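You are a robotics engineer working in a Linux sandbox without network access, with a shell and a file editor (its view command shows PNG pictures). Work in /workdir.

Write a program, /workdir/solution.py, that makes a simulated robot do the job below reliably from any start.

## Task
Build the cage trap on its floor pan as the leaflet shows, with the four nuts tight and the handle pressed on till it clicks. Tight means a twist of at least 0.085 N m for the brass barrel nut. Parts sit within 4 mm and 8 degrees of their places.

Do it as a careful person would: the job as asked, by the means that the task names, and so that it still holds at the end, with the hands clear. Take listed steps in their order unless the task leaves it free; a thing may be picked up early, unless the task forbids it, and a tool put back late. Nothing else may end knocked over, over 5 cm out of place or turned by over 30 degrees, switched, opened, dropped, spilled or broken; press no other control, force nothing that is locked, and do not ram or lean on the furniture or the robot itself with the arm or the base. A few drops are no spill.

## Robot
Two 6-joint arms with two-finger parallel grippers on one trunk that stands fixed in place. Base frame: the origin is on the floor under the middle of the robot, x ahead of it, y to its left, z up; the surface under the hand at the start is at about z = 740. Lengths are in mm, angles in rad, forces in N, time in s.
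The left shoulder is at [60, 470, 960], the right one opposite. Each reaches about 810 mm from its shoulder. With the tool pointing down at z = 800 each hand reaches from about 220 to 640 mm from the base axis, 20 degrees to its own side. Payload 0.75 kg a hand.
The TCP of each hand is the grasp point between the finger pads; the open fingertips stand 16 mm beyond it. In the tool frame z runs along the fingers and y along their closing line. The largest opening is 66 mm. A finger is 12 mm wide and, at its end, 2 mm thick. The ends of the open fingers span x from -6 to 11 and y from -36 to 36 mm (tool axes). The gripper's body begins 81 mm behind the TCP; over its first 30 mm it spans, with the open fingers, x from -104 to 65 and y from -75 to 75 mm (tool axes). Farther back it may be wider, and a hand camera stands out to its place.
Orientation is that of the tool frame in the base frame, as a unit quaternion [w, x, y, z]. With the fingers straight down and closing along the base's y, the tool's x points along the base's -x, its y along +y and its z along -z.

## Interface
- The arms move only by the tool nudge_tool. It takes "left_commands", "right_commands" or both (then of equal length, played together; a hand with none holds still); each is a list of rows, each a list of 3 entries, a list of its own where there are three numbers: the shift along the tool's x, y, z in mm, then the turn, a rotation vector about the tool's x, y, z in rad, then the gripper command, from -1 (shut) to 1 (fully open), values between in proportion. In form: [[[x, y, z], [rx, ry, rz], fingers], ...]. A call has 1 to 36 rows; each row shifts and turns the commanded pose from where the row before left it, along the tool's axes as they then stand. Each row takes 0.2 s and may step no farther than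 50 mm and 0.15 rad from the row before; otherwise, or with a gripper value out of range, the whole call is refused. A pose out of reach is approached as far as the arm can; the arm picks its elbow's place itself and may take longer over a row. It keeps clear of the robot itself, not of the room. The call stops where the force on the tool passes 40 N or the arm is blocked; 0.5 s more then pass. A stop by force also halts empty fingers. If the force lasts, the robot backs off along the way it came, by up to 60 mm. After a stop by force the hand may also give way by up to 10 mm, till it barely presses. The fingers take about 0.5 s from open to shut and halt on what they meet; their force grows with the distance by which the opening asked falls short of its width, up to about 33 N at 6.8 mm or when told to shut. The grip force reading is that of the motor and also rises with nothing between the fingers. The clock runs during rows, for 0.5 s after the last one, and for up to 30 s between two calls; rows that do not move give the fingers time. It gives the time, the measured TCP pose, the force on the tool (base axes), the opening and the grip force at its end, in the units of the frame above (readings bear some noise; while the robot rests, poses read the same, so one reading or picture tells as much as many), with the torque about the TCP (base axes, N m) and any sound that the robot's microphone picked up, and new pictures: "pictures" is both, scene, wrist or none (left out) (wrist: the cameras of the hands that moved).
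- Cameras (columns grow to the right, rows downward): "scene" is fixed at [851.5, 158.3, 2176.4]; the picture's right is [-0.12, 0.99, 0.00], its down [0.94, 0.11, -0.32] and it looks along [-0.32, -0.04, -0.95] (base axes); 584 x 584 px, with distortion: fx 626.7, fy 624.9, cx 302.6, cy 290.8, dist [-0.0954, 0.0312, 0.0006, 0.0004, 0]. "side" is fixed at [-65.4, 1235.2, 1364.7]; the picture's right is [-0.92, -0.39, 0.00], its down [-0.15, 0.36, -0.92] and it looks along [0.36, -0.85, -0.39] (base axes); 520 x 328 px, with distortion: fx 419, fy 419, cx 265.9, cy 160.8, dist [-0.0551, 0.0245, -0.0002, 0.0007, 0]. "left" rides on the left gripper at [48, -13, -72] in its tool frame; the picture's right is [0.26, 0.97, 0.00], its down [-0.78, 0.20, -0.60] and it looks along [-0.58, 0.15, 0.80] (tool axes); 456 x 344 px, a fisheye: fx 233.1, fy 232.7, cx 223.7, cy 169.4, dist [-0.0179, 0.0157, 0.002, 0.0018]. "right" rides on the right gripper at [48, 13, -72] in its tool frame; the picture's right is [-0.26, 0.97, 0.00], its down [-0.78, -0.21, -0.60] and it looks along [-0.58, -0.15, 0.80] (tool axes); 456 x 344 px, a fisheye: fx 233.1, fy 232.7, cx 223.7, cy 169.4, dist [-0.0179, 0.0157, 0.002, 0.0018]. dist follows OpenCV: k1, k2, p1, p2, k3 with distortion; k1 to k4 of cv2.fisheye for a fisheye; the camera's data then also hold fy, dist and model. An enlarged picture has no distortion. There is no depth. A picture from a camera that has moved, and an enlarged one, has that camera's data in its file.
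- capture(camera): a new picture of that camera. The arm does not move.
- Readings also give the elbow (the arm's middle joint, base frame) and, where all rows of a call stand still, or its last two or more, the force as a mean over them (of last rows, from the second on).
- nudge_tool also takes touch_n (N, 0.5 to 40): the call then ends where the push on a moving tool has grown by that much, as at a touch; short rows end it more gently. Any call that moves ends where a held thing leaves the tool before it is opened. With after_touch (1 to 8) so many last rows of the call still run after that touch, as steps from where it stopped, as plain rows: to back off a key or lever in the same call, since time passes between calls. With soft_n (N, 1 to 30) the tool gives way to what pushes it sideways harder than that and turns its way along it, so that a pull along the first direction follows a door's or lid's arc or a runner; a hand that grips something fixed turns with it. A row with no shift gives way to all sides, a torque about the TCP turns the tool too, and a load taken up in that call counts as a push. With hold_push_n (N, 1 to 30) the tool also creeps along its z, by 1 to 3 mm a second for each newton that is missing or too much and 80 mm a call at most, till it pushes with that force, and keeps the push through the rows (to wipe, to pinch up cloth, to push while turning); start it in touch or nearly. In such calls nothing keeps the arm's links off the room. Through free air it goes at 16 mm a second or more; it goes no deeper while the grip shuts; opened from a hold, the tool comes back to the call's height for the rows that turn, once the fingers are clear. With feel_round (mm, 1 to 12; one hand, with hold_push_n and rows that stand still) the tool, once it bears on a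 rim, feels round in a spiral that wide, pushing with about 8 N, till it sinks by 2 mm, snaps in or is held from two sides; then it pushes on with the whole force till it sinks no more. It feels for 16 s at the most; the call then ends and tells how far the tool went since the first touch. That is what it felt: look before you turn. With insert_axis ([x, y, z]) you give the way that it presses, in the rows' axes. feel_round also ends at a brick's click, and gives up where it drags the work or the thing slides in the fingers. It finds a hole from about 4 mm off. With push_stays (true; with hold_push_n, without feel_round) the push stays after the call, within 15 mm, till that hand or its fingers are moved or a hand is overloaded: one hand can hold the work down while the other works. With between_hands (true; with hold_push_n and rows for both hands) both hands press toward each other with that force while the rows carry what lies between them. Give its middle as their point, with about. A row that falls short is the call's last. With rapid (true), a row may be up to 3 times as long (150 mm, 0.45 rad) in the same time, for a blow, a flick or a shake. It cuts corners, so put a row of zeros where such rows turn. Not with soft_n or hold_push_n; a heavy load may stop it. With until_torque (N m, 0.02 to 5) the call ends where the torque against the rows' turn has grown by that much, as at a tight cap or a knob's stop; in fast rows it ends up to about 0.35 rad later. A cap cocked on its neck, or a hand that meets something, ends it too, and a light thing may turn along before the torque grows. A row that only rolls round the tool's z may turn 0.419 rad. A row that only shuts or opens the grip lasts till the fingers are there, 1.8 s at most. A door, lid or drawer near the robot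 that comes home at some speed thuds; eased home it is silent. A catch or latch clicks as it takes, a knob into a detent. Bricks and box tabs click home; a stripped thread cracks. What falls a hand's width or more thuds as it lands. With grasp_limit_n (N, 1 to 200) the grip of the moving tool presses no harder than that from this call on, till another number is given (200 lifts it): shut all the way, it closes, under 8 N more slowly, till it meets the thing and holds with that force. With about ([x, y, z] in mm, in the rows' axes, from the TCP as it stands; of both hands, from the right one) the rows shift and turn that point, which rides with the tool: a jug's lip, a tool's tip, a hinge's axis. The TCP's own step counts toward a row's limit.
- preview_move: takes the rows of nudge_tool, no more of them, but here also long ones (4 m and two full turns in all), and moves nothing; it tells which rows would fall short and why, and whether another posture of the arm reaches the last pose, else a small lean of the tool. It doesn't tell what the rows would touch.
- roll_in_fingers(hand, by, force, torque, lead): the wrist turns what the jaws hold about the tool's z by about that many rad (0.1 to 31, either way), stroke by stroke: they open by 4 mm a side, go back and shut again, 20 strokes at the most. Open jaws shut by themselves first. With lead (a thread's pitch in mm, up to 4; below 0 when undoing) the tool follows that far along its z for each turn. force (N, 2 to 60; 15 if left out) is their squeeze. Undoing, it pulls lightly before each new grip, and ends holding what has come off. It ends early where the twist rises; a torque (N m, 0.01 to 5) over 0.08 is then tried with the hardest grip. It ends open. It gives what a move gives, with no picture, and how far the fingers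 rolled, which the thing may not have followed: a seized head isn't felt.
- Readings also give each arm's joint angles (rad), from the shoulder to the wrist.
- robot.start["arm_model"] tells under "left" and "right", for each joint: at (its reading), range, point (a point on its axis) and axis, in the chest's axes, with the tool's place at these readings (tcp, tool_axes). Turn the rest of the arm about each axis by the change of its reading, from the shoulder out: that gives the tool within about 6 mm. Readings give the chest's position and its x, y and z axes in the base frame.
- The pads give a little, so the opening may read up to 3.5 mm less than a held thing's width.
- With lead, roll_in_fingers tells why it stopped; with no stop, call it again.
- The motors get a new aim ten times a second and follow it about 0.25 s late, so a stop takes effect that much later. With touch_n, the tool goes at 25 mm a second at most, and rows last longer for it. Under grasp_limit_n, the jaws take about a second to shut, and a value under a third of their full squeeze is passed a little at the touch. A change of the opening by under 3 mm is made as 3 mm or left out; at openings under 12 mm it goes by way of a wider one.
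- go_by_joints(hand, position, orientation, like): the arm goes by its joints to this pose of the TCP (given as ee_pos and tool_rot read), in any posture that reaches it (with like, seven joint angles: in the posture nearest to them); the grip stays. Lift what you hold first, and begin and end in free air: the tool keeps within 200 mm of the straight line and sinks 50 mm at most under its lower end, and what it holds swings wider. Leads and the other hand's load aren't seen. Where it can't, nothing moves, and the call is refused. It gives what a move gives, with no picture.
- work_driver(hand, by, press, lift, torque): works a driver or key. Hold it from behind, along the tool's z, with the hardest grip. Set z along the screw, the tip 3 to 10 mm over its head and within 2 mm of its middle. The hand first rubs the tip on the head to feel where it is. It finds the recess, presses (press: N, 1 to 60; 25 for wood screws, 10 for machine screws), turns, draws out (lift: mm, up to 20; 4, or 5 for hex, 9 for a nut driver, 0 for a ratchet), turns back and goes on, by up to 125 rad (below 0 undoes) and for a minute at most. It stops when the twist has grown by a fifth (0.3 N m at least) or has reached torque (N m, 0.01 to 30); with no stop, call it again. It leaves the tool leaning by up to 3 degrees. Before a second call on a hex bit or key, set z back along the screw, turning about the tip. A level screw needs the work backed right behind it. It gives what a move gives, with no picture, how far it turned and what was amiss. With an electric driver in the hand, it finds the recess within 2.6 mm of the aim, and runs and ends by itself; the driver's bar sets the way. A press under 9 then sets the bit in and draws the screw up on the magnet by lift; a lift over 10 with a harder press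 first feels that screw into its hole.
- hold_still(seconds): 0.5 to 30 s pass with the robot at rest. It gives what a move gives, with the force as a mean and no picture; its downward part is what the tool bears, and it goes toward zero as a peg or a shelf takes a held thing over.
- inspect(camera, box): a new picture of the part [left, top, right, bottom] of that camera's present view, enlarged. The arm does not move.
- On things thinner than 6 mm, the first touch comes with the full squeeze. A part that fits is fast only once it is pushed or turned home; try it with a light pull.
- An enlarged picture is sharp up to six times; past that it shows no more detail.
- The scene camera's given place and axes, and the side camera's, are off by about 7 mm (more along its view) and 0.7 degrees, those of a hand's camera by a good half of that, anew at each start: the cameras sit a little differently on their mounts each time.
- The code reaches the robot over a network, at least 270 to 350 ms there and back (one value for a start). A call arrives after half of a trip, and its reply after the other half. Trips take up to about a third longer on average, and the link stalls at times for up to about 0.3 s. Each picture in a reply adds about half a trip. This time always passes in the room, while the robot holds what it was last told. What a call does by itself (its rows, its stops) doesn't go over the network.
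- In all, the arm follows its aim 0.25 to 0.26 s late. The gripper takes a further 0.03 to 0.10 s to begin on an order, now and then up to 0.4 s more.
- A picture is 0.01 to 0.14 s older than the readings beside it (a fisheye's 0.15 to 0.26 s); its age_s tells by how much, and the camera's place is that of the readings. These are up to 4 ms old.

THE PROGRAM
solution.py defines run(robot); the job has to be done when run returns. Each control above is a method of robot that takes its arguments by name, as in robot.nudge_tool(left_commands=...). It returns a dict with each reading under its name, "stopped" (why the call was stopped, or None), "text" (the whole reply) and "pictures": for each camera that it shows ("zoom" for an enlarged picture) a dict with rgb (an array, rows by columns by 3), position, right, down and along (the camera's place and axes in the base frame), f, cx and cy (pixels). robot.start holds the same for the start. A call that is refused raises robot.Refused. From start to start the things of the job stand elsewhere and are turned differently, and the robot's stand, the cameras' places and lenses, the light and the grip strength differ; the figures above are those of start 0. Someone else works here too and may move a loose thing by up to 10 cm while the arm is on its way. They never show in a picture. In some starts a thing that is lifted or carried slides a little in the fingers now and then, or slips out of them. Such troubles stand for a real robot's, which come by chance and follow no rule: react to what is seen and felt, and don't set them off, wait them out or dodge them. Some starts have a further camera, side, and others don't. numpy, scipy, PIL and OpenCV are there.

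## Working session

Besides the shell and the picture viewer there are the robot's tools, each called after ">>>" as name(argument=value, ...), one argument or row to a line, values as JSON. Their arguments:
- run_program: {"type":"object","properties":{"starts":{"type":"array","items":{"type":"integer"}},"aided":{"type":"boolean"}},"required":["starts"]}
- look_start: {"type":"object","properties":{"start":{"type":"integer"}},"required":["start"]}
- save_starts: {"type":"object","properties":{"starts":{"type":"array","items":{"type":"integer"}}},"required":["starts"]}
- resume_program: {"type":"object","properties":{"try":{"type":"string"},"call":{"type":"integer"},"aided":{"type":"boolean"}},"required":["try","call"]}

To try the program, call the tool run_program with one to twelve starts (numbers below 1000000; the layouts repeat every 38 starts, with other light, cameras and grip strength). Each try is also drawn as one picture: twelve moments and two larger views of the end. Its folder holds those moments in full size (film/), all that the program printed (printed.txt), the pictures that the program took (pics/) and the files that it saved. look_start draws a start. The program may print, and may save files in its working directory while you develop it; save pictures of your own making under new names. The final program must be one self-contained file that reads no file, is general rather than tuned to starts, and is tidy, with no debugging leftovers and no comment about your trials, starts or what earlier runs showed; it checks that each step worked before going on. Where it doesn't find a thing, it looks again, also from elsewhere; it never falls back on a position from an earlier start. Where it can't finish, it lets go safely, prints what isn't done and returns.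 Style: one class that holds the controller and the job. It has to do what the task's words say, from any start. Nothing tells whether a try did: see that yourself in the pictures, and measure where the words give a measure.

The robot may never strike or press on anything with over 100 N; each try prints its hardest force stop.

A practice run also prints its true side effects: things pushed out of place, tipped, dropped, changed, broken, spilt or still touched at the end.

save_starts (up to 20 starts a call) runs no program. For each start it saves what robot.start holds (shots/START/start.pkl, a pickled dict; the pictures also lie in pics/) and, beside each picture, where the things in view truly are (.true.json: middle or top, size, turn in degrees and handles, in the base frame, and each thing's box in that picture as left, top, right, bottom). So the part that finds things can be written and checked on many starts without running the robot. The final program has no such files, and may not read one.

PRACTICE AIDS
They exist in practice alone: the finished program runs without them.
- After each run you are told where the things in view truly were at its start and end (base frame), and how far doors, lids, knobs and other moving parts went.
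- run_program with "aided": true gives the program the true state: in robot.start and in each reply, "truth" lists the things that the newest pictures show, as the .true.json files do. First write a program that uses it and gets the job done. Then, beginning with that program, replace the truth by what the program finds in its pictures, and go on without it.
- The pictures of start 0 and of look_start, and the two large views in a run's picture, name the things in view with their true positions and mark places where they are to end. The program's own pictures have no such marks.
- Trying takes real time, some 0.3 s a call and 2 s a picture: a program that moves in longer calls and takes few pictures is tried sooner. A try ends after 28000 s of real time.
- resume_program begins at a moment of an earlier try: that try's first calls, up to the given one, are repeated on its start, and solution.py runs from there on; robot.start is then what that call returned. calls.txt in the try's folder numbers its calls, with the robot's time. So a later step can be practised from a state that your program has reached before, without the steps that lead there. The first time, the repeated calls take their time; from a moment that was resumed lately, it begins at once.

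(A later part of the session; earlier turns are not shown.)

>>> run_program(
  starts=[190,191,192,193,194,195,196,197,198,199],
)

```text
start 190: the program ran to its end; ended at 1424 s after 878 calls; force stops 0; side effects: none; picture: runs/037_start190/film.png
truly, at the start (base frame, mm): yellow treadle middle [325.0, 182.0, 778.0], turned -90.0 degrees; orange bait cup middle [330.0, 31.0, 771.0], turned 30.0 degrees; grooved corner post middle [388.0, -143.0, 810.0], turned -90.0 degrees; grooved corner post middle [388.0, -205.0, 810.0], turned -90.0 degrees; grooved corner post middle [388.0, -267.0, 810.0], turned -90.0 degrees; grooved corner post middle [388.0, -329.0, 810.0], turned -90.0 degrees; long green side panel middle [555.0, 360.0, 808.0], turned -90.0 degrees; long green side panel middle [490.0, 360.0, 808.0], turned -90.0 degrees; green end panel middle [365.0, 445.0, 808.0], turned 0.0 degrees; low grey bait guard middle [365.0, 375.0, 789.0], turned 0.0 degrees; red drop shutter middle [365.0, 302.0, 825.0], turned 0.0 degrees; trap roof middle [515.0, -240.0, 786.0], turned -90.0 degrees; blue trigger lever middle [599.0, 102.0, 748.0], turned -88.0 degrees; brass barrel nut middle [273.0, -188.0, 766.0], turned 21.0 degrees; brass barrel nut middle [330.0, -280.0, 766.0], turned 32.0 degrees; brass barrel nut middle [424.0, -306.0, 766.0], turned -177.0 degrees
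truly, at the end (base frame, mm): yellow treadle middle [469.0, 53.0, 773.0], turned -90.0 degrees; orange bait cup middle [471.0, 141.0, 774.0], turned 98.0 degrees; grooved corner post middle [388.0, -143.0, 810.0], turned -90.0 degrees; grooved corner post middle [388.0, -205.0, 810.0], turned -90.0 degrees; grooved corner post middle [388.0, -267.0, 810.0], turned -90.0 degrees; grooved corner post middle [388.0, -329.0, 810.0], turned -90.0 degrees; long green side panel middle [555.0, 360.0, 808.0], turned -90.0 degrees; long green side panel middle [490.0, 360.0, 808.0], turned -90.0 degrees; green end panel middle [365.0, 445.0, 808.0], turned 0.0 degrees; low grey bait guard middle [470.0, 112.0, 792.0], turned 180.0 degrees; red drop shutter middle [365.0, 302.0, 825.0], turned 0.0 degrees; trap roof middle [515.0, -240.0, 786.0], turned -90.0 degrees; blue trigger lever middle [599.0, 102.0, 748.0], turned -88.0 degrees; brass barrel nut middle [273.0, -188.0, 766.0], turned 21.0 degrees; brass barrel nut middle [330.0, -280.0, 766.0], turned 32.0 degrees; brass barrel nut middle [424.0, -306.0, 766.0], turned -177.0 degrees
Trying again, since the lever is not where it was.
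Trying again, since the lever is not where it was.
Trying again, since the lever is not where it was.
Trying again, since the lever is not where it was.
Trying again, since the lever is not where it was.
Trying again, since the lever is not where it was.
Trying again, since the lever is not where it was.
Trying again, since the lever is not where it was.
Trying again, since the lever is not where it was.
Trying again, since the lever is not where it was.
Trying again, since the lever is not where it was.
Trying again, since the lever is not where it was.
Trying again, since the lever is not where it was.
Trying again, since the lever is not where it was.
Trying again, since the lever is not where it was.
Trying again, since the lever is not where it was.
Trying again, since the lever is not where it was.
Trying again, since the lever is not where it was.
Trying again, since the lever is not where it was.
Trying again, since the lever is not where it was.
Trying again, since the lever is not where it was.
Trying again, since the lever is not where it was.
Trying again, since the lever is not where it was.
Trying again, since the lever is not where it was.
Trying again, since the lever is not where it was.
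Stopped, since the corner post does not get to its place. Not done: corner post, corner post, corner post, corner post, long panel, long panel, end panel, roof, nut, nut, nut, nut, handle, lever, shutter.

start 191: the program ran to its end; ended at 1908 s after 956 calls; force stops 0; side effects: none; picture: runs/037_start191/film.png
truly, at the start (base frame, mm): yellow treadle middle [375.0, 233.0, 778.0], turned -90.0 degrees; orange bait cup middle [300.0, 121.0, 760.0], turned -56.0 degrees; grooved corner post middle [438.0, -93.0, 810.0], turned -90.0 degrees; grooved corner post middle [438.0, -155.0, 810.0], turned -90.0 degrees; grooved corner post middle [438.0, -217.0, 810.0], turned -90.0 degrees; grooved corner post middle [438.0, -279.0, 810.0], turned -90.0 degrees; long green side panel middle [605.0, 410.0, 808.0], turned -90.0 degrees; long green side panel middle [540.0, 410.0, 808.0], turned -90.0 degrees; green end panel middle [415.0, 495.0, 808.0], turned 0.0 degrees; low grey bait guard middle [415.0, 425.0, 789.0], turned 0.0 degrees; red drop shutter middle [415.0, 352.0, 825.0], turned 0.0 degrees; trap roof middle [565.0, -190.0, 786.0], turned -90.0 degrees; blue trigger lever middle [638.0, 128.0, 766.0], turned -26.0 degrees; brass barrel nut middle [313.0, -39.0, 748.0], turned 142.0 degrees; brass barrel nut middle [371.0, -194.0, 766.0], turned 165.0 degrees; brass barrel nut middle [475.0, -158.0, 766.0], turned 40.0 degrees
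truly, at the end (base frame, mm): yellow treadle middle [521.0, 101.0, 773.0], turned -90.0 degrees; orange bait cup middle [521.0, 192.0, 774.0], turned -112.0 degrees; grooved corner post middle [571.0, 216.0, 813.0], turned 180.0 degrees; grooved corner post middle [568.0, 2.0, 813.0], turned 89.0 degrees; grooved corner post middle [473.0, 216.0, 813.0], turned -90.0 degrees; grooved corner post middle [471.0, 2.0, 813.0], turned -1.0 degrees; long green side panel middle [469.0, 110.0, 815.0], turned -90.0 degrees; long green side panel middle [573.0, 108.0, 815.0], turned -91.0 degrees; green end panel middle [522.0, 219.0, 815.0], turned 0.0 degrees; low grey bait guard middle [520.0, 161.0, 792.0], turned 180.0 degrees; red drop shutter middle [520.0, -1.0, 832.0], turned 0.0 degrees; trap roof middle [520.0, 109.0, 882.0], turned -90.0 degrees; blue trigger lever middle [519.0, 34.0, 877.0], turned -90.0 degrees; brass barrel nut middle [573.0, 219.0, 877.0], turned 58.0 degrees; brass barrel nut middle [572.0, -1.0, 877.0], turned -163.0 degrees; brass barrel nut middle [468.0, 0.0, 877.0], turned -41.0 degrees
Trying again, since the shutter has missed its way in.

start 192: the program ran to its end; ended at 2237 s after 1042 calls; force stops 0; side effects: none; picture: runs/037_start192/film.png
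truly, at the start (base frame, mm): yellow treadle middle [425.0, 32.0, 778.0], turned -90.0 degrees; orange bait cup middle [444.0, -166.0, 771.0], turned 119.0 degrees; grooved corner post middle [488.0, -293.0, 810.0], turned -90.0 degrees; grooved corner post middle [488.0, -355.0, 810.0], turned -90.0 degrees; grooved corner post middle [488.0, -417.0, 810.0], turned -90.0 degrees; grooved corner post middle [488.0, -479.0, 810.0], turned -90.0 degrees; long green side panel middle [655.0, 210.0, 808.0], turned -90.0 degrees; long green side panel middle [590.0, 210.0, 808.0], turned -90.0 degrees; green end panel middle [465.0, 295.0, 808.0], turned 0.0 degrees; low grey bait guard middle [465.0, 225.0, 789.0], turned 0.0 degrees; red drop shutter middle [465.0, 152.0, 825.0], turned 0.0 degrees; trap roof middle [615.0, -390.0, 786.0], turned -90.0 degrees; blue trigger lever middle [387.0, -305.0, 766.0], turned -157.0 degrees; brass barrel nut middle [377.0, -216.0, 766.0], turned -17.0 degrees; brass barrel nut middle [444.0, -396.0, 766.0], turned 103.0 degrees; brass barrel nut middle [408.0, -501.0, 766.0], turned 108.0 degrees
truly, at the end (base frame, mm): yellow treadle middle [571.0, -99.0, 773.0], turned -90.0 degrees; orange bait cup middle [570.0, -8.0, 774.0], turned -151.0 degrees; grooved corner post middle [619.0, 17.0, 813.0], turned 178.0 degrees; grooved corner post middle [521.0, 16.0, 813.0], turned -90.0 degrees; grooved corner post middle [521.0, -198.0, 813.0], turned -1.0 degrees; grooved corner post middle [620.0, -198.0, 813.0], turned 90.0 degrees; long green side panel middle [518.0, -91.0, 815.0], turned -89.0 degrees; long green side panel middle [622.0, -91.0, 815.0], turned -90.0 degrees; green end panel middle [570.0, 19.0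, 815.0], turned 1.0 degrees; low grey bait guard middle [570.0, -39.0, 792.0], turned 0.0 degrees; red drop shutter middle [570.0, -201.0, 832.0], turned -180.0 degrees; trap roof middle [570.0, -91.0, 882.0], turned -90.0 degrees; blue trigger lever middle [570.0, -165.0, 877.0], turned -92.0 degrees; brass barrel nut middle [622.0, 20.0, 877.0], turned 17.0 degrees; brass barrel nut middle [519.0, -201.0, 877.0], turned 120.0 degrees; brass barrel nut middle [623.0, -200.0, 877.0], turned 20.0 degrees
Trying again, since the long panel has shifted.
Trying again, since the shutter has missed its way in.

start 193: the program ran to its end; ended at 1814 s after 903 calls; force stops 0; side effects: none; picture: runs/037_start193/film.png
truly, at the start (base frame, mm): yellow treadle middle [375.0, 32.0, 778.0], turned -90.0 degrees; orange bait cup middle [330.0, -216.0, 771.0], turned -39.0 degrees; grooved corner post middle [438.0, -293.0, 810.0], turned -90.0 degrees; grooved corner post middle [438.0, -355.0, 810.0], turned -90.0 degrees; grooved corner post middle [438.0, -417.0, 810.0], turned -90.0 degrees; grooved corner post middle [438.0, -479.0, 810.0], turned -90.0 degrees; long green side panel middle [605.0, 210.0, 808.0], turned -90.0 degrees; long green side panel middle [540.0, 210.0, 808.0], turned -90.0 degrees; green end panel middle [415.0, 295.0, 808.0], turned 0.0 degrees; low grey bait guard middle [415.0, 225.0, 789.0], turned 0.0 degrees; red drop shutter middle [415.0, 152.0, 825.0], turned 0.0 degrees; trap roof middle [565.0, -390.0, 786.0], turned -90.0 degrees; blue trigger lever middle [311.0, -379.0, 766.0], turned -142.0 degrees; brass barrel nut middle [330.0, -96.0, 766.0], turned -117.0 degrees; brass barrel nut middle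 [475.0, -474.0, 766.0], turned -176.0 degrees; brass barrel nut middle [369.0, -398.0, 766.0], turned 134.0 degrees
truly, at the end (base frame, mm): yellow treadle middle [521.0, -97.0, 773.0], turned -91.0 degrees; orange bait cup middle [521.0, -8.0, 774.0], turned 110.0 degrees; grooved corner post middle [569.0, 17.0, 813.0], turned 178.0 degrees; grooved corner post middle [569.0, -197.0, 813.0], turned 89.0 degrees; grooved corner post middle [471.0, 18.0, 813.0], turned -89.0 degrees; grooved corner post middle [470.0, -197.0, 813.0], turned 1.0 degrees; long green side panel middle [468.0, -90.0, 815.0], turned -90.0 degrees; long green side panel middle [573.0, -90.0, 815.0], turned -90.0 degrees; green end panel middle [520.0, 21.0, 815.0], turned 180.0 degrees; low grey bait guard middle [520.0, -38.0, 792.0], turned 0.0 degrees; red drop shutter middle [520.0, -199.0, 832.0], turned 180.0 degrees; trap roof middle [520.0, -89.0, 882.0], turned -90.0 degrees; blue trigger lever middle [520.0, -164.0, 877.0], turned -89.0 degrees; brass barrel nut middle [572.0, -200.0, 877.0], turned -88.0 degrees; brass barrel nut middle [572.0, 20.0, 877.0], turned 64.0 degrees; brass barrel nut middle [468.0, 20.0, 877.0], turned -124.0 degrees

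start 194: the program ran to its end; ended at 1758 s after 864 calls; force stops 0; side effects: none; picture: runs/037_start194/film.png
truly, at the start (base frame, mm): yellow treadle middle [325.0, 233.0, 778.0], turned -90.0 degrees; orange bait cup middle [291.0, 151.0, 771.0], turned 16.0 degrees; grooved corner post middle [388.0, -93.0, 810.0], turned -90.0 degrees; grooved corner post middle [388.0, -155.0, 810.0], turned -90.0 degrees; grooved corner post middle [388.0, -217.0, 810.0], turned -90.0 degrees; grooved corner post middle [388.0, -279.0, 810.0], turned -90.0 degrees; long green side panel middle [555.0, 410.0, 808.0], turned -90.0 degrees; long green side panel middle [490.0, 410.0, 808.0], turned -90.0 degrees; green end panel middle [365.0, 495.0, 808.0], turned 0.0 degrees; low grey bait guard middle [365.0, 425.0, 789.0], turned 0.0 degrees; red drop shutter middle [365.0, 352.0, 825.0], turned 0.0 degrees; trap roof middle [515.0, -190.0, 786.0], turned -90.0 degrees; blue trigger lever middle [251.0, -33.0, 745.0], turned 88.0 degrees; brass barrel nut middle [263.0, 44.0, 748.0], turned -144.0 degrees; brass barrel nut middle [320.0, -176.0, 766.0], turned 159.0 degrees; brass barrel nut middle [400.0, -317.0, 766.0], turned 7.0 degrees
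truly, at the end (base frame, mm): yellow treadle middle [469.0, 103.0, 773.0], turned -90.0 degrees; orange bait cup middle [469.0, 191.0, 774.0], turned 156.0 degrees; grooved corner post middle [519.0, 216.0, 813.0], turned -177.0 degrees; grooved corner post middle [422.0, 217.0, 813.0], turned -92.0 degrees; grooved corner post middle [420.0, 4.0, 813.0], turned 0.0 degrees; grooved corner post middle [518.0, 3.0, 813.0], turned 92.0 degrees; long green side panel middle [417.0, 110.0, 815.0], turned -90.0 degrees; long green side panel middle [521.0, 110.0, 815.0], turned 90.0 degrees; green end panel middle [470.0, 219.0, 815.0], turned 0.0 degrees; low grey bait guard middle [470.0, 162.0, 792.0], turned 180.0 degrees; red drop shutter middle [470.0, 0.0, 832.0], turned 180.0 degrees; trap roof middle [469.0, 111.0, 882.0], turned -90.0 degrees; blue trigger lever middle [469.0, 36.0, 877.0], turned -90.0 degrees; brass barrel nut middle [418.0, 220.0, 877.0], turned -11.0 degrees; brass barrel nut middle [522.0, 220.0, 877.0], turned -144.0 degrees; brass barrel nut middle [521.0, 0.0, 877.0], turned 74.0 degrees
Trying again, since the shutter has missed its way in.

start 195: the program ran to its end; ended at 2052 s after 971 calls; force stops 0; side effects: none; picture: runs/037_start195/film.png
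truly, at the start (base frame, mm): yellow treadle middle [425.0, 83.0, 778.0], turned -90.0 degrees; orange bait cup middle [671.0, -75.0, 771.0], turned -178.0 degrees; grooved corner post middle [488.0, -243.0, 810.0], turned -90.0 degrees; grooved corner post middle [488.0, -305.0, 810.0], turned -90.0 degrees; grooved corner post middle [488.0, -367.0, 810.0], turned -90.0 degrees; grooved corner post middle [488.0, -429.0, 810.0], turned -90.0 degrees; long green side panel middle [655.0, 260.0, 808.0], turned -90.0 degrees; long green side panel middle [590.0, 260.0, 808.0], turned -90.0 degrees; green end panel middle [465.0, 345.0, 808.0], turned 0.0 degrees; low grey bait guard middle [465.0, 275.0, 789.0], turned 0.0 degrees; red drop shutter middle [465.0, 202.0, 825.0], turned 0.0 degrees; trap roof middle [615.0, -340.0, 786.0], turned -90.0 degrees; blue trigger lever middle [401.0, -75.0, 766.0], turned -109.0 degrees; brass barrel nut middle [381.0, -235.0, 766.0], turned 89.0 degrees; brass barrel nut middle [396.0, -468.0, 766.0], turned 44.0 degrees; brass barrel nut middle [410.0, -323.0, 766.0], turned -118.0 degrees
truly, at the end (base frame, mm): yellow treadle middle [569.0, -48.0, 773.0], turned -91.0 degrees; orange bait cup middle [571.0, 42.0, 774.0], turned -149.0 degrees; grooved corner post middle [619.0, 67.0, 813.0], turned -179.0 degrees; grooved corner post middle [522.0, -147.0, 813.0], turned 0.0 degrees; grooved corner post middle [521.0, 67.0, 813.0], turned -90.0 degrees; grooved corner post middle [620.0, -147.0, 813.0], turned 90.0 degrees; long green side panel middle [519.0, -41.0, 815.0], turned -90.0 degrees; long green side panel middle [623.0, -41.0, 815.0], turned -90.0 degrees; green end panel middle [570.0, 71.0,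 815.0], turned -180.0 degrees; low grey bait guard middle [570.0, 12.0, 792.0], turned 0.0 degrees; red drop shutter middle [571.0, -150.0, 832.0], turned -180.0 degrees; trap roof middle [570.0, -41.0, 882.0], turned -90.0 degrees; blue trigger lever middle [571.0, -115.0, 877.0], turned -89.0 degrees; brass barrel nut middle [621.0, 70.0, 877.0], turned 176.0 degrees; brass barrel nut middle [518.0, -151.0, 877.0], turned 173.0 degrees; brass barrel nut middle [622.0, -150.0, 877.0], turned 109.0 degrees
Trying again, since the long panel has shifted.
Trying again, since the long panel has missed its way in.

start 196: the program ran to its end; ended at 1976 s after 1009 calls; force stops 0; side effects: none; picture: runs/037_start196/film.png
truly, at the start (base frame, mm): yellow treadle middle [375.0, 182.0, 778.0], turned -90.0 degrees; orange bait cup middle [329.0, 26.0, 771.0], turned 85.0 degrees; grooved corner post middle [438.0, -143.0, 810.0], turned -90.0 degrees; grooved corner post middle [438.0, -205.0, 810.0], turned -90.0 degrees; grooved corner post middle [438.0, -267.0, 810.0], turned -90.0 degrees; grooved corner post middle [438.0, -329.0, 810.0], turned -90.0 degrees; long green side panel middle [605.0, 360.0, 808.0], turned -90.0 degrees; long green side panel middle [540.0, 360.0, 808.0], turned -90.0 degrees; green end panel middle [415.0, 445.0, 808.0], turned 0.0 degrees; low grey bait guard middle [415.0, 375.0, 789.0], turned 0.0 degrees; red drop shutter middle [415.0, 302.0, 825.0], turned 0.0 degrees; trap roof middle [565.0, -240.0, 786.0], turned -90.0 degrees; blue trigger lever middle [402.0, 74.0, 766.0], turned 39.0 degrees; brass barrel nut middle [343.0, -143.0, 766.0], turned 48.0 degrees; brass barrel nut middle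 [359.0, -266.0, 766.0], turned 180.0 degrees; brass barrel nut middle [477.0, -350.0, 766.0], turned 14.0 degrees
truly, at the end (base frame, mm): yellow treadle middle [520.0, 52.0, 773.0], turned -91.0 degrees; orange bait cup middle [521.0, 142.0, 774.0], turned 149.0 degrees; grooved corner post middle [571.0, 166.0, 813.0], turned 180.0 degrees; grooved corner post middle [472.0, 167.0, 813.0], turned -92.0 degrees; grooved corner post middle [470.0, -47.0, 813.0], turned -2.0 degrees; grooved corner post middle [568.0, -48.0, 813.0], turned 88.0 degrees; long green side panel middle [468.0, 59.0, 815.0], turned -90.0 degrees; long green side panel middle [572.0, 58.0, 815.0], turned -91.0 degrees; green end panel middle [521.0, 170.0, 815.0], turned -1.0 degrees; low grey bait guard middle [520.0, 111.0, 792.0], turned 179.0 degrees; red drop shutter middle [519.0, -51.0, 832.0], turned 0.0 degrees; trap roof middle [519.0, 59.0, 882.0], turned -91.0 degrees; blue trigger lever middle [518.0, -16.0, 877.0], turned -90.0 degrees; brass barrel nut middle [573.0, 169.0, 877.0], turned 17.0 degrees; brass barrel nut middle [467.0, -50.0, 877.0], turned 41.0 degrees; brass barrel nut middle [469.0, 170.0, 877.0], turned -41.0 degrees
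Trying again, since the long panel has missed its way in.
Trying again, since the roof has missed its way in.
Trying again, since the left arm was stopped: stopped in row 36 (left hand): the held thing left the tool; the commanded pose is now the measured one.
Trying again, since the left arm was stopped: stopped in row 11 (left hand): the held thing left the tool; the commanded pose is now the measured one.
Trying again, since the left hand is held up.
Trying again, since the handle has shifted.

start 197: the program ran to its end; ended at 1710 s after 949 calls; force stops 3, the hardest at 47 N; side effects: none; picture: runs/037_start197/film.png
truly, at the start (base frame, mm): yellow treadle middle [325.0, 132.0, 778.0], turned -90.0 degrees; orange bait cup middle [404.0, -150.0, 771.0], turned 176.0 degrees; grooved corner post middle [388.0, -193.0, 810.0], turned -90.0 degrees; grooved corner post middle [388.0, -255.0, 810.0], turned -90.0 degrees; grooved corner post middle [388.0, -317.0, 810.0], turned -90.0 degrees; grooved corner post middle [388.0, -379.0, 810.0], turned -90.0 degrees; long green side panel middle [555.0, 310.0, 808.0], turned -90.0 degrees; long green side panel middle [490.0, 310.0, 808.0], turned -90.0 degrees; green end panel middle [365.0, 395.0, 808.0], turned 0.0 degrees; low grey bait guard middle [365.0, 325.0, 789.0], turned 0.0 degrees; red drop shutter middle [365.0, 252.0, 825.0], turned 0.0 degrees; trap roof middle [515.0, -290.0, 786.0], turned -90.0 degrees; blue trigger lever middle [288.0, -39.0, 766.0], turned 66.0 degrees; brass barrel nut middle [397.0, -427.0, 766.0], turned -166.0 degrees; brass barrel nut middle [421.0, -329.0, 766.0], turned 170.0 degrees; brass barrel nut middle [349.0, -258.0, 766.0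], turned 59.0 degrees
truly, at the end (base frame, mm): yellow treadle middle [585.0, -119.0, 774.0], turned 5.0 degrees; orange bait cup middle [496.0, -126.0, 782.0], turned 23.0 degrees; grooved corner post middle [469.0, -80.0, 824.0], turned -87.0 degrees; grooved corner post middle [682.0, -62.0, 807.0], turned -176.0 degrees; grooved corner post middle [477.0, -178.0, 824.0], turned 2.0 degrees; grooved corner post middle [691.0, -160.0, 806.0], turned 94.0 degrees; long green side panel middle [585.0, -171.0, 816.0], turned 5.0 degrees; long green side panel middle [576.0, -68.0, 817.0], turned 5.0 degrees; green end panel middle [471.0, -128.0, 826.0], turned 95.0 degrees; low grey bait guard middle [529.0, -124.0, 798.0], turned -85.0 degrees; red drop shutter middle [371.0, 233.0, 825.0], turned 0.0 degrees; trap roof middle [584.0, -121.0, 884.0], turned 5.0 degrees; blue trigger lever middle [294.0, -66.0, 766.0], turned 66.0 degrees; brass barrel nut middle [690.0, -59.0, 870.0], turned 159.0 degrees; brass barrel nut middle [471.0, -78.0, 888.0], turned 162.0 degrees; brass barrel nut middle [480.0, -181.0, 887.0], turned 57.0 degrees
Trying again, since the right arm was stopped: stopped in row 8 (right hand): the held thing left the tool; the commanded pose is now the measured one.
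Trying again, since the left arm was stopped: stopped in row 3 (left hand): the held thing left the tool; the commanded pose is now the measured one.
Trying again, since the left arm was stopped: stopped in row 10 (left hand): the held thing left the tool; the commanded pose is now the measured one.
Trying again, since the nut has turned in the fingers.
Trying again, since the right arm was stopped: stopped in row 3 (right hand): the held thing left the tool; the commanded pose is now the measured one.
Trying again, since the right arm was stopped: stopped in row 23 (right hand): the held thing left the tool; the commanded pose is now the measured one.
Trying again, since the right hand is held up.
Trying again, since the right hand is held up.
Trying again, since the right hand is held up.
Trying again, since the right hand is held up.
Trying again, since the right hand is held up.
Trying again, since the right hand is held up.
Trying again, since the right hand is held up.
Trying again, since the right hand is held up.
Trying again, since the right hand is held up.
Trying again, since the right hand is held up.
Trying again, since the right hand is held up.
Trying again, since the right hand is held up.
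Trying again, since the right hand is held up.
Trying again, since the right hand is held up.
Trying again, since the right arm was stopped: stopped in row 4 (right hand): the force on the tool passed its limit at 45 N (the readings are from after the stop); the commanded pose is now the measured one.
Trying again, since the right arm was stopped: stopped in row 6 (right hand): the force on the tool passed its limit at 47 N (the readings are from after the stop); the commanded pose is now the measured one.
Trying again, since the right hand is held up.
Trying again, since the right arm was stopped: stopped in row 4 (right hand): the force on the tool passed its limit at 42 N (the readings are from after the stop); the commanded pose is now the measured one.
Trying again, since the right hand is held up.
Stopped, since the nut does not get to its place. Not done: nut, handle, lever, shutter.

start 198: the program ran to its end; ended at 1630 s after 839 calls; force stops 0; side effects: none; picture: runs/037_start198/film.png
truly, at the start (base frame, mm): yellow treadle middle [325.0, 132.0, 778.0], turned -90.0 degrees; orange bait cup middle [284.0, 10.0, 771.0], turned -26.0 degrees; grooved corner post middle [388.0, -193.0, 810.0], turned -90.0 degrees; grooved corner post middle [388.0, -255.0, 810.0], turned -90.0 degrees; grooved corner post middle [388.0, -317.0, 810.0], turned -90.0 degrees; grooved corner post middle [388.0, -379.0, 810.0], turned -90.0 degrees; long green side panel middle [555.0, 310.0, 808.0], turned -90.0 degrees; long green side panel middle [490.0, 310.0, 808.0], turned -90.0 degrees; green end panel middle [365.0, 395.0, 808.0], turned 0.0 degrees; low grey bait guard middle [365.0, 325.0, 789.0], turned 0.0 degrees; red drop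 shutter middle [365.0, 252.0, 825.0], turned 0.0 degrees; trap roof middle [515.0, -290.0, 786.0], turned -90.0 degrees; blue trigger lever middle [581.0, 19.0, 766.0], turned 86.0 degrees; brass barrel nut middle [345.0, -6.0, 766.0], turned 41.0 degrees; brass barrel nut middle [430.0, -251.0, 766.0], turned 115.0 degrees; brass barrel nut middle [302.0, -283.0, 766.0], turned -29.0 degrees
truly, at the end (base frame, mm): yellow treadle middle [470.0, 2.0, 773.0], turned -90.0 degrees; orange bait cup middle [469.0, 92.0, 774.0], turned 55.0 degrees; grooved corner post middle [519.0, -96.0, 813.0], turned 92.0 degrees; grooved corner post middle [420.0, 118.0, 813.0], turned -91.0 degrees; grooved corner post middle [421.0, -96.0, 813.0], turned 1.0 degrees; grooved corner post middle [519.0, 117.0, 813.0], turned -179.0 degrees; long green side panel middle [417.0, 10.0, 815.0], turned -90.0 degrees; long green side panel middle [522.0, 11.0, 815.0], turned -90.0 degrees; green end panel middle [469.0, 120.0, 815.0], turned -1.0 degrees; low grey bait guard middle [470.0, 62.0, 792.0], turned -180.0 degrees; red drop shutter middle [470.0, -99.0, 832.0], turned 0.0 degrees; trap roof middle [469.0, 10.0, 882.0], turned -90.0 degrees; blue trigger lever middle [469.0, -64.0, 877.0], turned -91.0 degrees; brass barrel nut middle [521.0, 120.0, 877.0], turned -19.0 degrees; brass barrel nut middle [522.0, -100.0, 877.0], turned -169.0 degrees; brass barrel nut middle [417.0, 120.0, 877.0], turned -157.0 degrees
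Trying again, since the right arm was stopped: stopped in row 4 (right hand): the held thing left the tool; the commanded pose is now the measured one.

start 199: the program ran to its end; ended at 1861 s after 935 calls; force stops 0; side effects: none; picture: runs/037_start199/film.png
truly, at the start (base frame, mm): yellow treadle middle [375.0, 83.0, 778.0], turned -90.0 degrees; orange bait cup middle [382.0, -258.0, 771.0], turned -104.0 degrees; grooved corner post middle [438.0, -243.0, 810.0], turned -90.0 degrees; grooved corner post middle [438.0, -305.0, 810.0], turned -90.0 degrees; grooved corner post middle [438.0, -367.0, 810.0], turned -90.0 degrees; grooved corner post middle [438.0, -429.0, 810.0], turned -90.0 degrees; long green side panel middle [605.0, 260.0, 808.0], turned -90.0 degrees; long green side panel middle [540.0, 260.0, 808.0], turned -90.0 degrees; green end panel middle [415.0, 345.0, 808.0], turned 0.0 degrees; low grey bait guard middle [415.0, 275.0, 789.0], turned 0.0 degrees; red drop shutter middle [415.0, 202.0, 825.0], turned 0.0 degrees; trap roof middle [565.0, -340.0, 786.0], turned -90.0 degrees; blue trigger lever middle [373.0, -17.0, 766.0], turned -20.0 degrees; brass barrel nut middle [321.0, -332.0, 766.0], turned -61.0 degrees; brass barrel nut middle [359.0, -434.0, 766.0], turned 133.0 degrees; brass barrel nut middle [393.0, -391.0, 766.0], turned -68.0 degrees
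truly, at the end (base frame, mm): yellow treadle middle [521.0, -48.0, 773.0], turned -90.0 degrees; orange bait cup middle [521.0, 42.0, 774.0], turned 17.0 degrees; grooved corner post middle [569.0, 66.0, 813.0], turned 180.0 degrees; grooved corner post middle [569.0, -147.0, 813.0], turned 90.0 degrees; grooved corner post middle [471.0, 67.0, 813.0], turned -89.0 degrees; grooved corner post middle [470.0, -147.0, 813.0], turned -2.0 degrees; long green side panel middle [469.0, -40.0, 815.0], turned -90.0 degrees; long green side panel middle [571.0, -41.0, 815.0], turned -90.0 degrees; green end panel middle [520.0, 71.0, 815.0], turned 179.0 degrees; low grey bait guard middle [520.0, 12.0, 792.0], turned 180.0 degrees; red drop shutter middle [521.0, -150.0, 832.0], turned -180.0 degrees; trap roof middle [519.0, -41.0, 882.0], turned -90.0 degrees; blue trigger lever middle [519.0, -116.0, 877.0], turned -89.0 degrees; brass barrel nut middle [572.0, -150.0, 877.0], turned 95.0 degrees; brass barrel nut middle [468.0, -150.0, 877.0], turned -126.0 degrees; brass barrel nut middle [468.0, 70.0, 877.0], turned 54.0 degrees
Trying again, since the long panel has missed its way in.
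```

```bash
cd /workdir; grep -n "is not where it was" src/*.py; sed -n '/def fetch/,/^    def /p;/def pick/,/^    def /p' src/*.py | head -70; sed -n '/def observe/,/def tell_ends/p' src/f_find.py; sed -n '/def seek/,/^    def /p;/def reconsider/,/^    def /p;/def plan_aside/,/^    def /p;/def back_off/,/^    def /p' src/*.py; sed -n '/def assemble/,$p' src/h_job.py; sed -n 372,386p src/h_job.py
```

```text
src/h_job.py:44:            raise RuntimeError(f"the {part.shape.name} is not where it was")
    def observe(self, part, cameras, prior, upset, pivot=None, least=MATCH):
        """Updates a part's pose from new pictures of these cameras, or else of all; False if they don't show it.

        The prior tells how far off it usually is, the upset how much farther it may have been pushed or have sunk.
        It may also have turned about its own axis. The pivot of a held part is where the fingers pinch it.
        """
        form, solids = part.shape, self.kit_solids(part)
        views = self.pictures(cameras, apply(part.pose, form.corners), 18)
        best = self.align(views, form, part.pose, prior, solids, pivot)

        def better(fit):
            if self.holder(part) and distance(placed(fit.pose, form.solids), pivot[None])[0] > 5:
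                return best
            return fit if fit.match * min(fit.count / max(best.count, 1), 1) ** 0.5 > best.match + 0.025 else best

        for guess in shift(np.outer((0, -0.15, -0.3), upset[Z, :3])) @ part.pose:
            best = better(self.align(views, form, guess, prior + upset, solids, pivot))
        for twin in self.align_twins(views, form, best.pose, prior, solids):
            best = better(twin)
        sunken = distance([self.jig.shape.solids[0], ROOM[0]], apply(best.pose, form.skin)).min() < -4.5
        if (sunken or best.count < 100
                or best.match < max(least, MATCH + 0.15 * self.lacks_colour(views, form, best.pose, solids))):
            return len(cameras) < len(self.cameras) and self.observe(part, self.cameras, prior, upset, pivot, least)
        part.pose = best.pose @ turn(Z, form.round * between(best.pose, part.pose)[3:] @ best.pose[:3, Z])
        self.tell_ends(part)
        return True

    def tell_ends(self, part):
    def back_off(self, arm):
        """Draws the open hand back along its fingers, or upward if there is no room behind it."""
        goals = backed(self.tool(arm), BACK, [0, 1, 4])
        room = self.clearance(arm, self.solve(arm, goals), self.obstacles(arm), arm.opening, 1)
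        self.glide(arm, goals[room.clip(max=-2).argmax()], rest=True)

    # ------------------------------------------------------------ pictures

    def camera_pose(self, camera, joints=None):
    def seek(self, form):
        """Searches from ever new standpoints for the parts that are missing, longest for those of one shape."""
        for part in self.parts:
            least = MATCH + 0.16 * part.shape.slotted  # a panel's edges are easily taken for those of other things
            if part.pose is None and not any(self.confirm(part, at, self.cameras, least) for at in part.haunts[::-1]):
                part.pose, part.entry = None, 0
            elif part.misses >= 3:
                self.reconsider(part)
        while missing := [part.shape.name for part in self.parts if part.pose is None]:
            if self.searches >= 3 and form.name not in missing:
                return
            if self.searches >= 8:
                raise RuntimeError(f"a {form.name} is nowhere to be seen")
            for arm in self.arms:
                if self.searches:
                    self.watch(arm, grid((-200, 120), arm.side * np.array([0, 400]), [20]),
                               unit(self.random.normal(size=3)), (380, 520), (0.7, 1.4), stay=False)
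                else:
                    self.park(arm)
            self.searches += 1
            self.survey()
        self.searches = 0

    def reconsider(self, part):
    def reconsider(self, part):
        """Seeks a part anew that the hands keep missing, in case something else has been taken for it."""
        for arm in self.arms:
            self.park(arm)
        pose, part.pose, part.misses = part.pose, None, 0
        self.survey()
        if part.pose is None or norm(apply(part.pose, part.shape.middle) - apply(pose, part.shape.middle)) < 20:
            part.pose = pose
        else:
            part.entry = 0

    def spares(self, form=None):
    def plan_aside(self, part):
        """The next move that brings a part to a handy place: back into its rack, or onto the board before the pan."""
        places = [place for place in self.stopovers(part, 400)
                  if not (place.aloft or place.drop) and place.pose[X, 3] < -125 and place.pose[Y, 3] < 50][:40]
        return self.plan(part, places + [varied(part.home, seat=None)] if part.home else places, 10)

    # ------------------------------------------------------------ handling

    def make_way(self, arm, postures):
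    def assemble(self):
        """Fills the seats in their order, trying again after whatever goes wrong."""
        while seat := next((seat for seat in self.seats if not seat.done), None):
            if seat.failures > 24 or seat.moves > 24:
                raise RuntimeError(f"the {seat.shape.name} does not get to its place")
            self.whim = min(0.5 * seat.failures, 5)
            try:
                self.advance(seat)
                seat.moves, seat.just_failed = seat.moves + 1, False
            except (RuntimeError, self.robot.Refused) as error:
                print(f"Trying again, since {error}.")
                seat.failures, seat.just_failed = seat.failures + 1, True
                with contextlib.suppress(RuntimeError, self.robot.Refused):
                    self.recover()

    def withdraw(self):
        """Sets aside whatever the hands still hold, and brings them clear of the work."""
        for arm in self.arms * 5:
            with contextlib.suppress(RuntimeError, self.robot.Refused):
                self.recover()
                if arm.held and (move := self.plan_aside(arm.held)):
                    self.carry(move)
                else:
                    self.park(arm)

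    def build(self):
        try:
            self.assemble()
        except (RuntimeError, self.robot.Refused) as error:
            undone = ", ".join(seat.shape.name for seat in self.seats if not seat.done)
            print(f"Stopped, since {error}. Not done: {undone}.")
        if self.scenery:
            self.withdraw()


def run(robot):
    TrapBuilder(robot).build()
            if move := self.plan_aside(part):
                return move
        return None

    def next_move(self, seat):
        """The move that best brings on the filling of a seat, or clears the way for it."""
        spares = self.spares(seat.shape)
        in_the_way = [arm.held for arm in self.arms if arm.held and arm.held.shape is not seat.shape]
        if seat.shape.name == "corner post" and len(spares) == len(RODS) and seat.moves < 8:
            in_the_way += [part for part in self.spares() if not self.holder(part) and self.is_cut_off(part)]
        held = [part for part in spares if self.holder(part)]
        detour = -10 if held and seat.failures % 4 == 3 and seat.just_failed else 3 + 2 * seat.moves
        if not held and (move := self.clearing_move(in_the_way)):
            return move
        for self.daring in DARING:
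```

View /workdir/runs/037_start190/film.png

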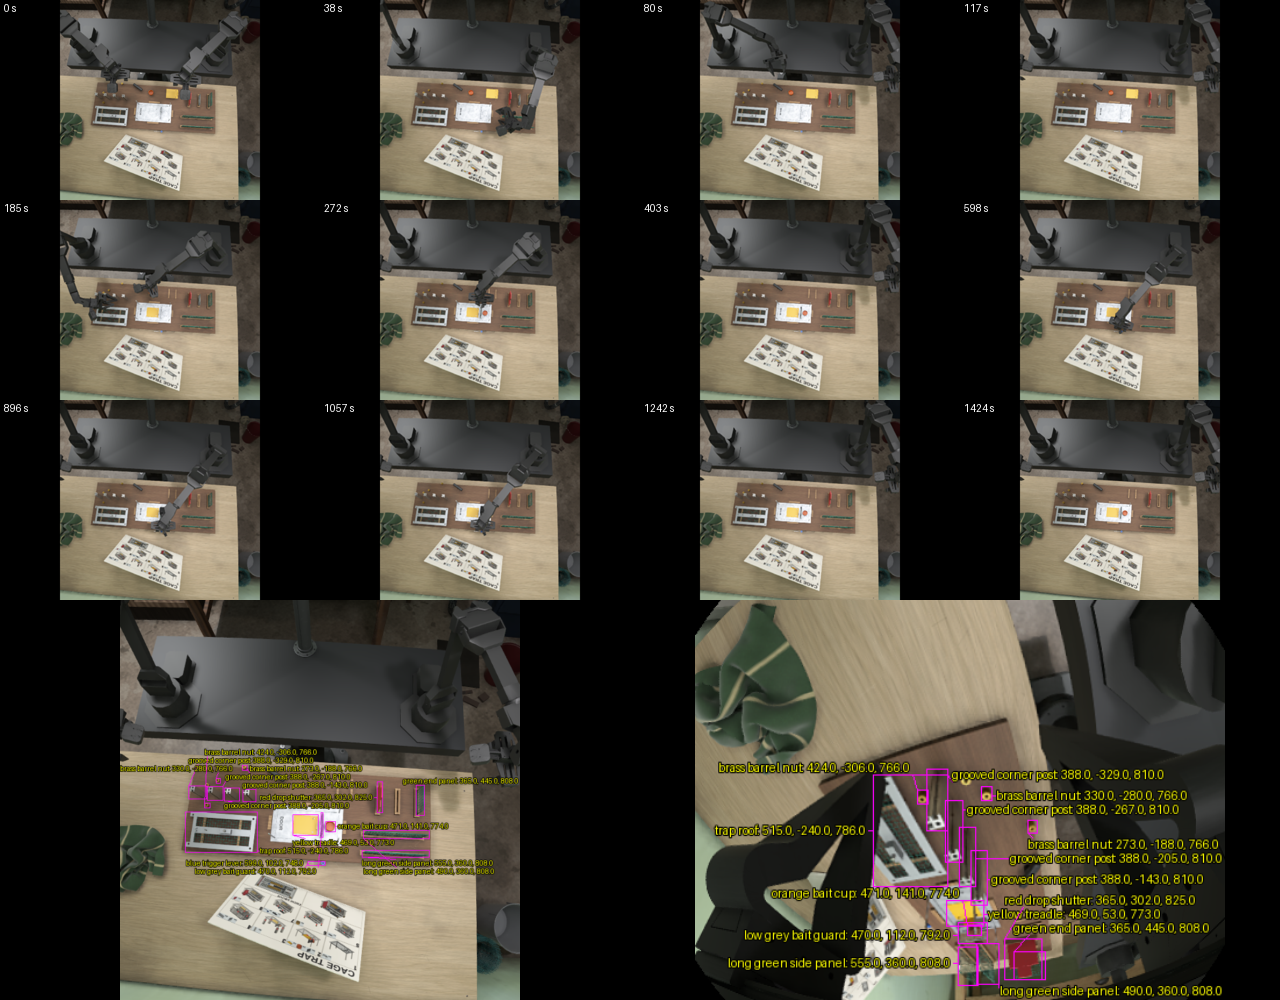

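View /workdir/runs/037_start197/film.png

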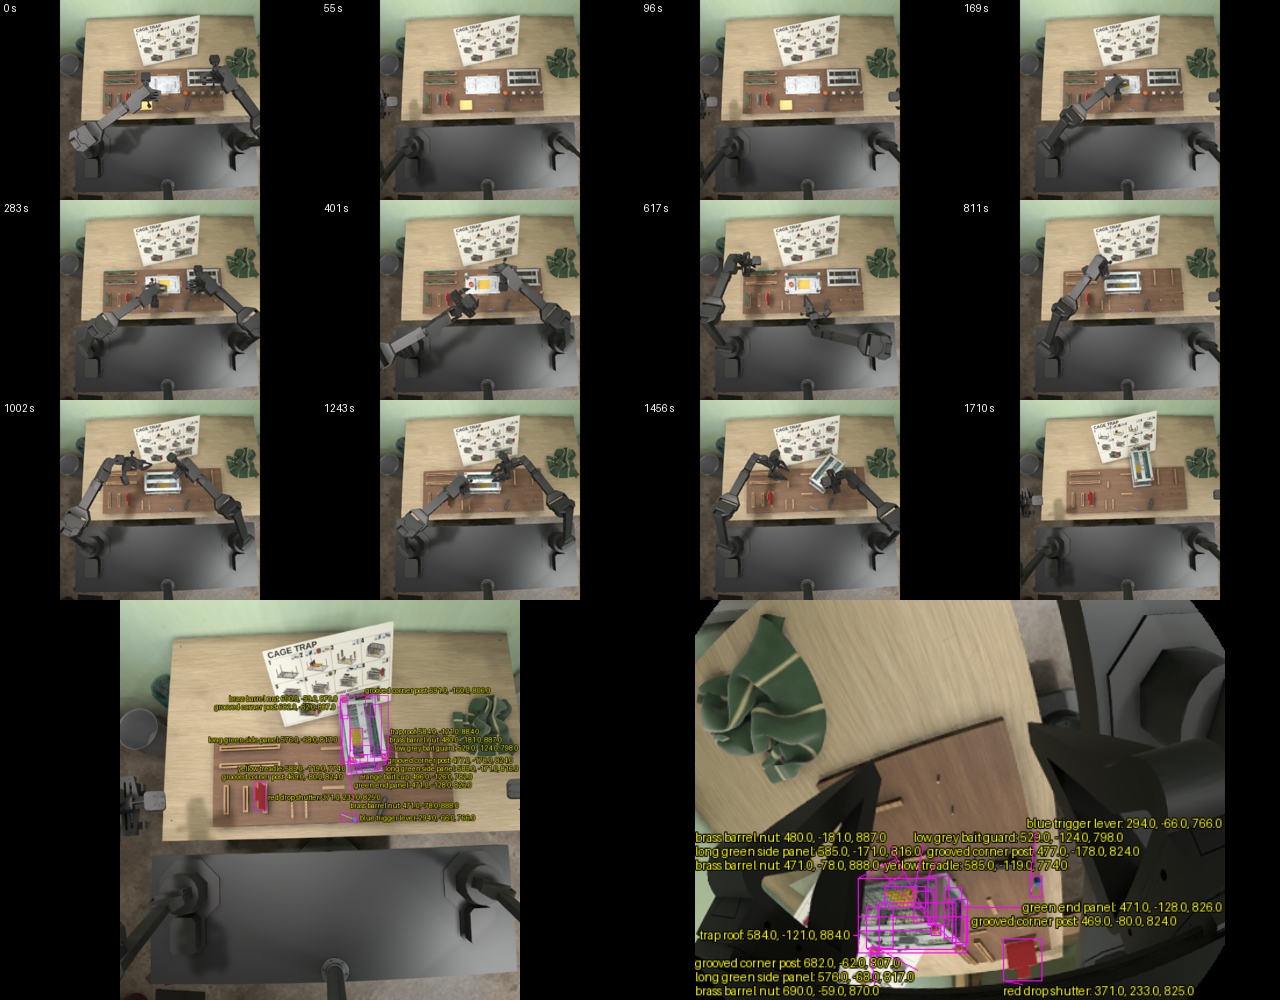

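```bash
cd /workdir; sed -n '/def survey/,/^    def /p' src/f_find.py; sed -n '/def tighten/,/^    def /p;/def spin/,/^    def /p' src/*.py; grep -n "is held up" -B14 src/*.py | cut -c1-150 | head -50; awk 'NR>=800' runs/037_start197/calls.txt | grep -v "nudge_tool\|inspect\|capture" | head -20; ls runs/037_start197/pics | grep png | tail -40 | tr '\n' ' '
```

```text
    def survey(self):
        """Looks over the board for the parts whose places are not known, and closely where one may be."""
        tiles, views = [grid((-270, 160), (y - 170, y + 170), (0, 30)) for y in (-320, 0, 320)], []
        for camera in self.cameras:
            own = [view for view in (self.look(camera, tile) for tile in tiles) if view]
            views += own if own and self.register(own) else []
        for form in {part.shape.name: part.shape for part in self.parts if part.pose is None}.values():
            for spot in self.spots(views, form, relief := self.relief()):
                missing = [part for part in self.parts if part.shape is form and part.pose is None]
                close = missing and self.pictures(self.cameras, spot[None], 12 + np.ptp(form.corners, axis=0).max())
                fit = close and self.recognise(close, form, spot, relief)
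                if (fit and fit.match > 0.9 * MATCH and fit.score > form.distinct
                        and apply(fit.pose, form.middle)[X] < FIELD[X][1]):
                    missing[0].pose, missing[0].faith = fit.pose, 0 if form.bevelled else SURE

    def seek(self, form):
    def spin(self, arm, tools, count):
        """Turns a nut through these tool poses so many times, with a light grip."""
        self.settle(arm, tools[0], 2)
        stroke = self.solve(arm, np.r_[tools[1:], tools[-2::-1]])
        self.follow(arm, np.tile(stroke, (count, 1)), np.tile(np.repeat([0, 26], len(tools) - 1), count),
                    touching=True, grasp_limit_n=8)
        self.synchronise(arm, self.at_ease(arm))

    def tighten(self, seat):
    def tighten(self, seat):
        """Runs a seat's nut down its rod, then turns it tight."""
        part, foot = seat.part, rise(-THREAD) @ seat.pose
        if not (stroke := self.best_stroke(foot)):
            raise RuntimeError("no hand can turn the nut")
        arm, hold, angles = stroke
        postures = self.solve(arm, foot @ turn(Z, angles[::2]) @ hold.pose)

        def measure():
            if not self.observe(part, self.arms, spread([0.4, 0.4, 1.5], 0.01), spread([1, 1, 2], 0)):
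                seat.part = part.pose = None
                raise RuntimeError("the nut is not to be seen on its rod")
            return apply(part.pose, part.shape.middle)[Z] - part.shape.middle[Z] - NUT_SEAT

        self.make_way(arm, postures)
        self.travel(arm, self.solve(arm, rise(30) @ self.tool(arm, postures[0])), 26)
        self.watch(self.other(arm), apply(rise(12) @ part.pose, part.shape.corners), np.zeros(3),
                   elevations=(0.1, 0.45), keep_off=postures)
        height = measure()
        foot[:2, 3] += np.clip(apply(part.pose, part.shape.middle)[:2] - foot[:2, 3], -3, 3)
        tools, twist = (foot @ turn(Z, some) @ hold.pose for some in (angles, angles[0] - np.linspace(0, 0.8, 8)))
        self.glide(arm, rise(height / 2) @ tools[0], 10)
        datum, way = max(height - THREAD, 0), 0
        for _ in range(9):
            if way < 1.9 and height < 1.6 and self.wring(arm, twist) and self.wring(arm, twist):
                self.glide(arm, rise(30) @ self.tool(arm))
                self.synchronise(arm, self.at_ease(arm))
                return
            way = np.clip(height - datum + 0.3, 0.4, 1.9)
            count = int(np.ceil(2 * np.pi * way / PITCH / np.ptp(angles)))
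            self.spin(arm, rise(0.5 * max(height - way, 0) - 0.4) @ tools, count)
            height = measure()
        raise RuntimeError("the nut does not get tight")

    # ------------------------------------------------------------ the board

    def is_too_far(self, seat):
src/c_motion.py-230-
src/c_motion.py-231-        jaws = np.broadcast_to(arm.jaws if jaws is None else jaws, len(postures))
src/c_motion.py-232-        pauses = np.flatnonzero(np.r_[np.diff(jaws, prepend=arm.jaws), rest])
src/c_motion.py-233-        self.send(arm, np.insert(commands, pauses, np.vstack([arm.command, commands])[pauses], 0),
src/c_motion.py-234-                  np.insert(jaws, pauses, jaws.take(pauses, mode="clip")), **options)
src/c_motion.py-235-        if not touching:
src/c_motion.py-236-            self.expect(arm, postures[-1], 16)
src/c_motion.py-237-            effect, noise = effects[-1], 0.0007 + (1 - abs(heading[-1])) * friction[-1]
src/c_motion.py-238-            gain = arm.miss_doubt @ effect @ inv(effect.T @ arm.miss_doubt @ effect + np.diag(noise ** 2))
src/c_motion.py-239-            arm.miss += gain @ (arm.joints - postures[-1])
src/c_motion.py-240-            arm.miss_doubt -= gain @ effect.T @ arm.miss_doubt
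src/c_motion.py-241-
src/c_motion.py-242-    def expect(self, arm, posture, mm):
src/c_motion.py-243-        if not is_near(self.tool(arm), self.tool(arm, posture), mm, 0.1):
src/c_motion.py:244:            raise RuntimeError(f"the {arm.name} hand is held up")
800 1480.6 s go_by_joints
801 1481.7 s go_by_joints
806 1487.0 s go_by_joints
807 1488.2 s go_by_joints
808 1489.2 s go_by_joints
823 1513.3 s go_by_joints
824 1514.4 s go_by_joints
825 1515.6 s go_by_joints
842 1535.5 s hold_still
850 1547.9 s go_by_joints
851 1549.0 s go_by_joints
854 1555.2 s go_by_joints
855 1556.3 s go_by_joints
859 1564.7 s go_by_joints
860 1565.8 s go_by_joints
863 1571.7 s go_by_joints
864 1572.8 s go_by_joints
868 1581.1 s go_by_joints
869 1582.3 s go_by_joints
872 1588.2 s go_by_joints
873_zoom.png 875_zoom.png 876_zoom.png 887_zoom.png 888_zoom.png 889_zoom.png 890_zoom.png 893_zoom.png 894_zoom.png 895_zoom.png 896_zoom.png 897_zoom.png 898_zoom.png 899_zoom.png 900_zoom.png 901_zoom.png 904_zoom.png 905_zoom.png 906_zoom.png 907_zoom.png 908_zoom.png 909_zoom.png 913_zoom.png 918_zoom.png 922_zoom.png 927_zoom.png 931_zoom.png 935_zoom.png 939_zoom.png 943_zoom.png 947_zoom.png 952_zoom.png 956_zoom.png 960_zoom.png 964_zoom.png 968_zoom.png 973_zoom.png 978_zoom.png 982_zoom.png 987_zoom.png 
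```

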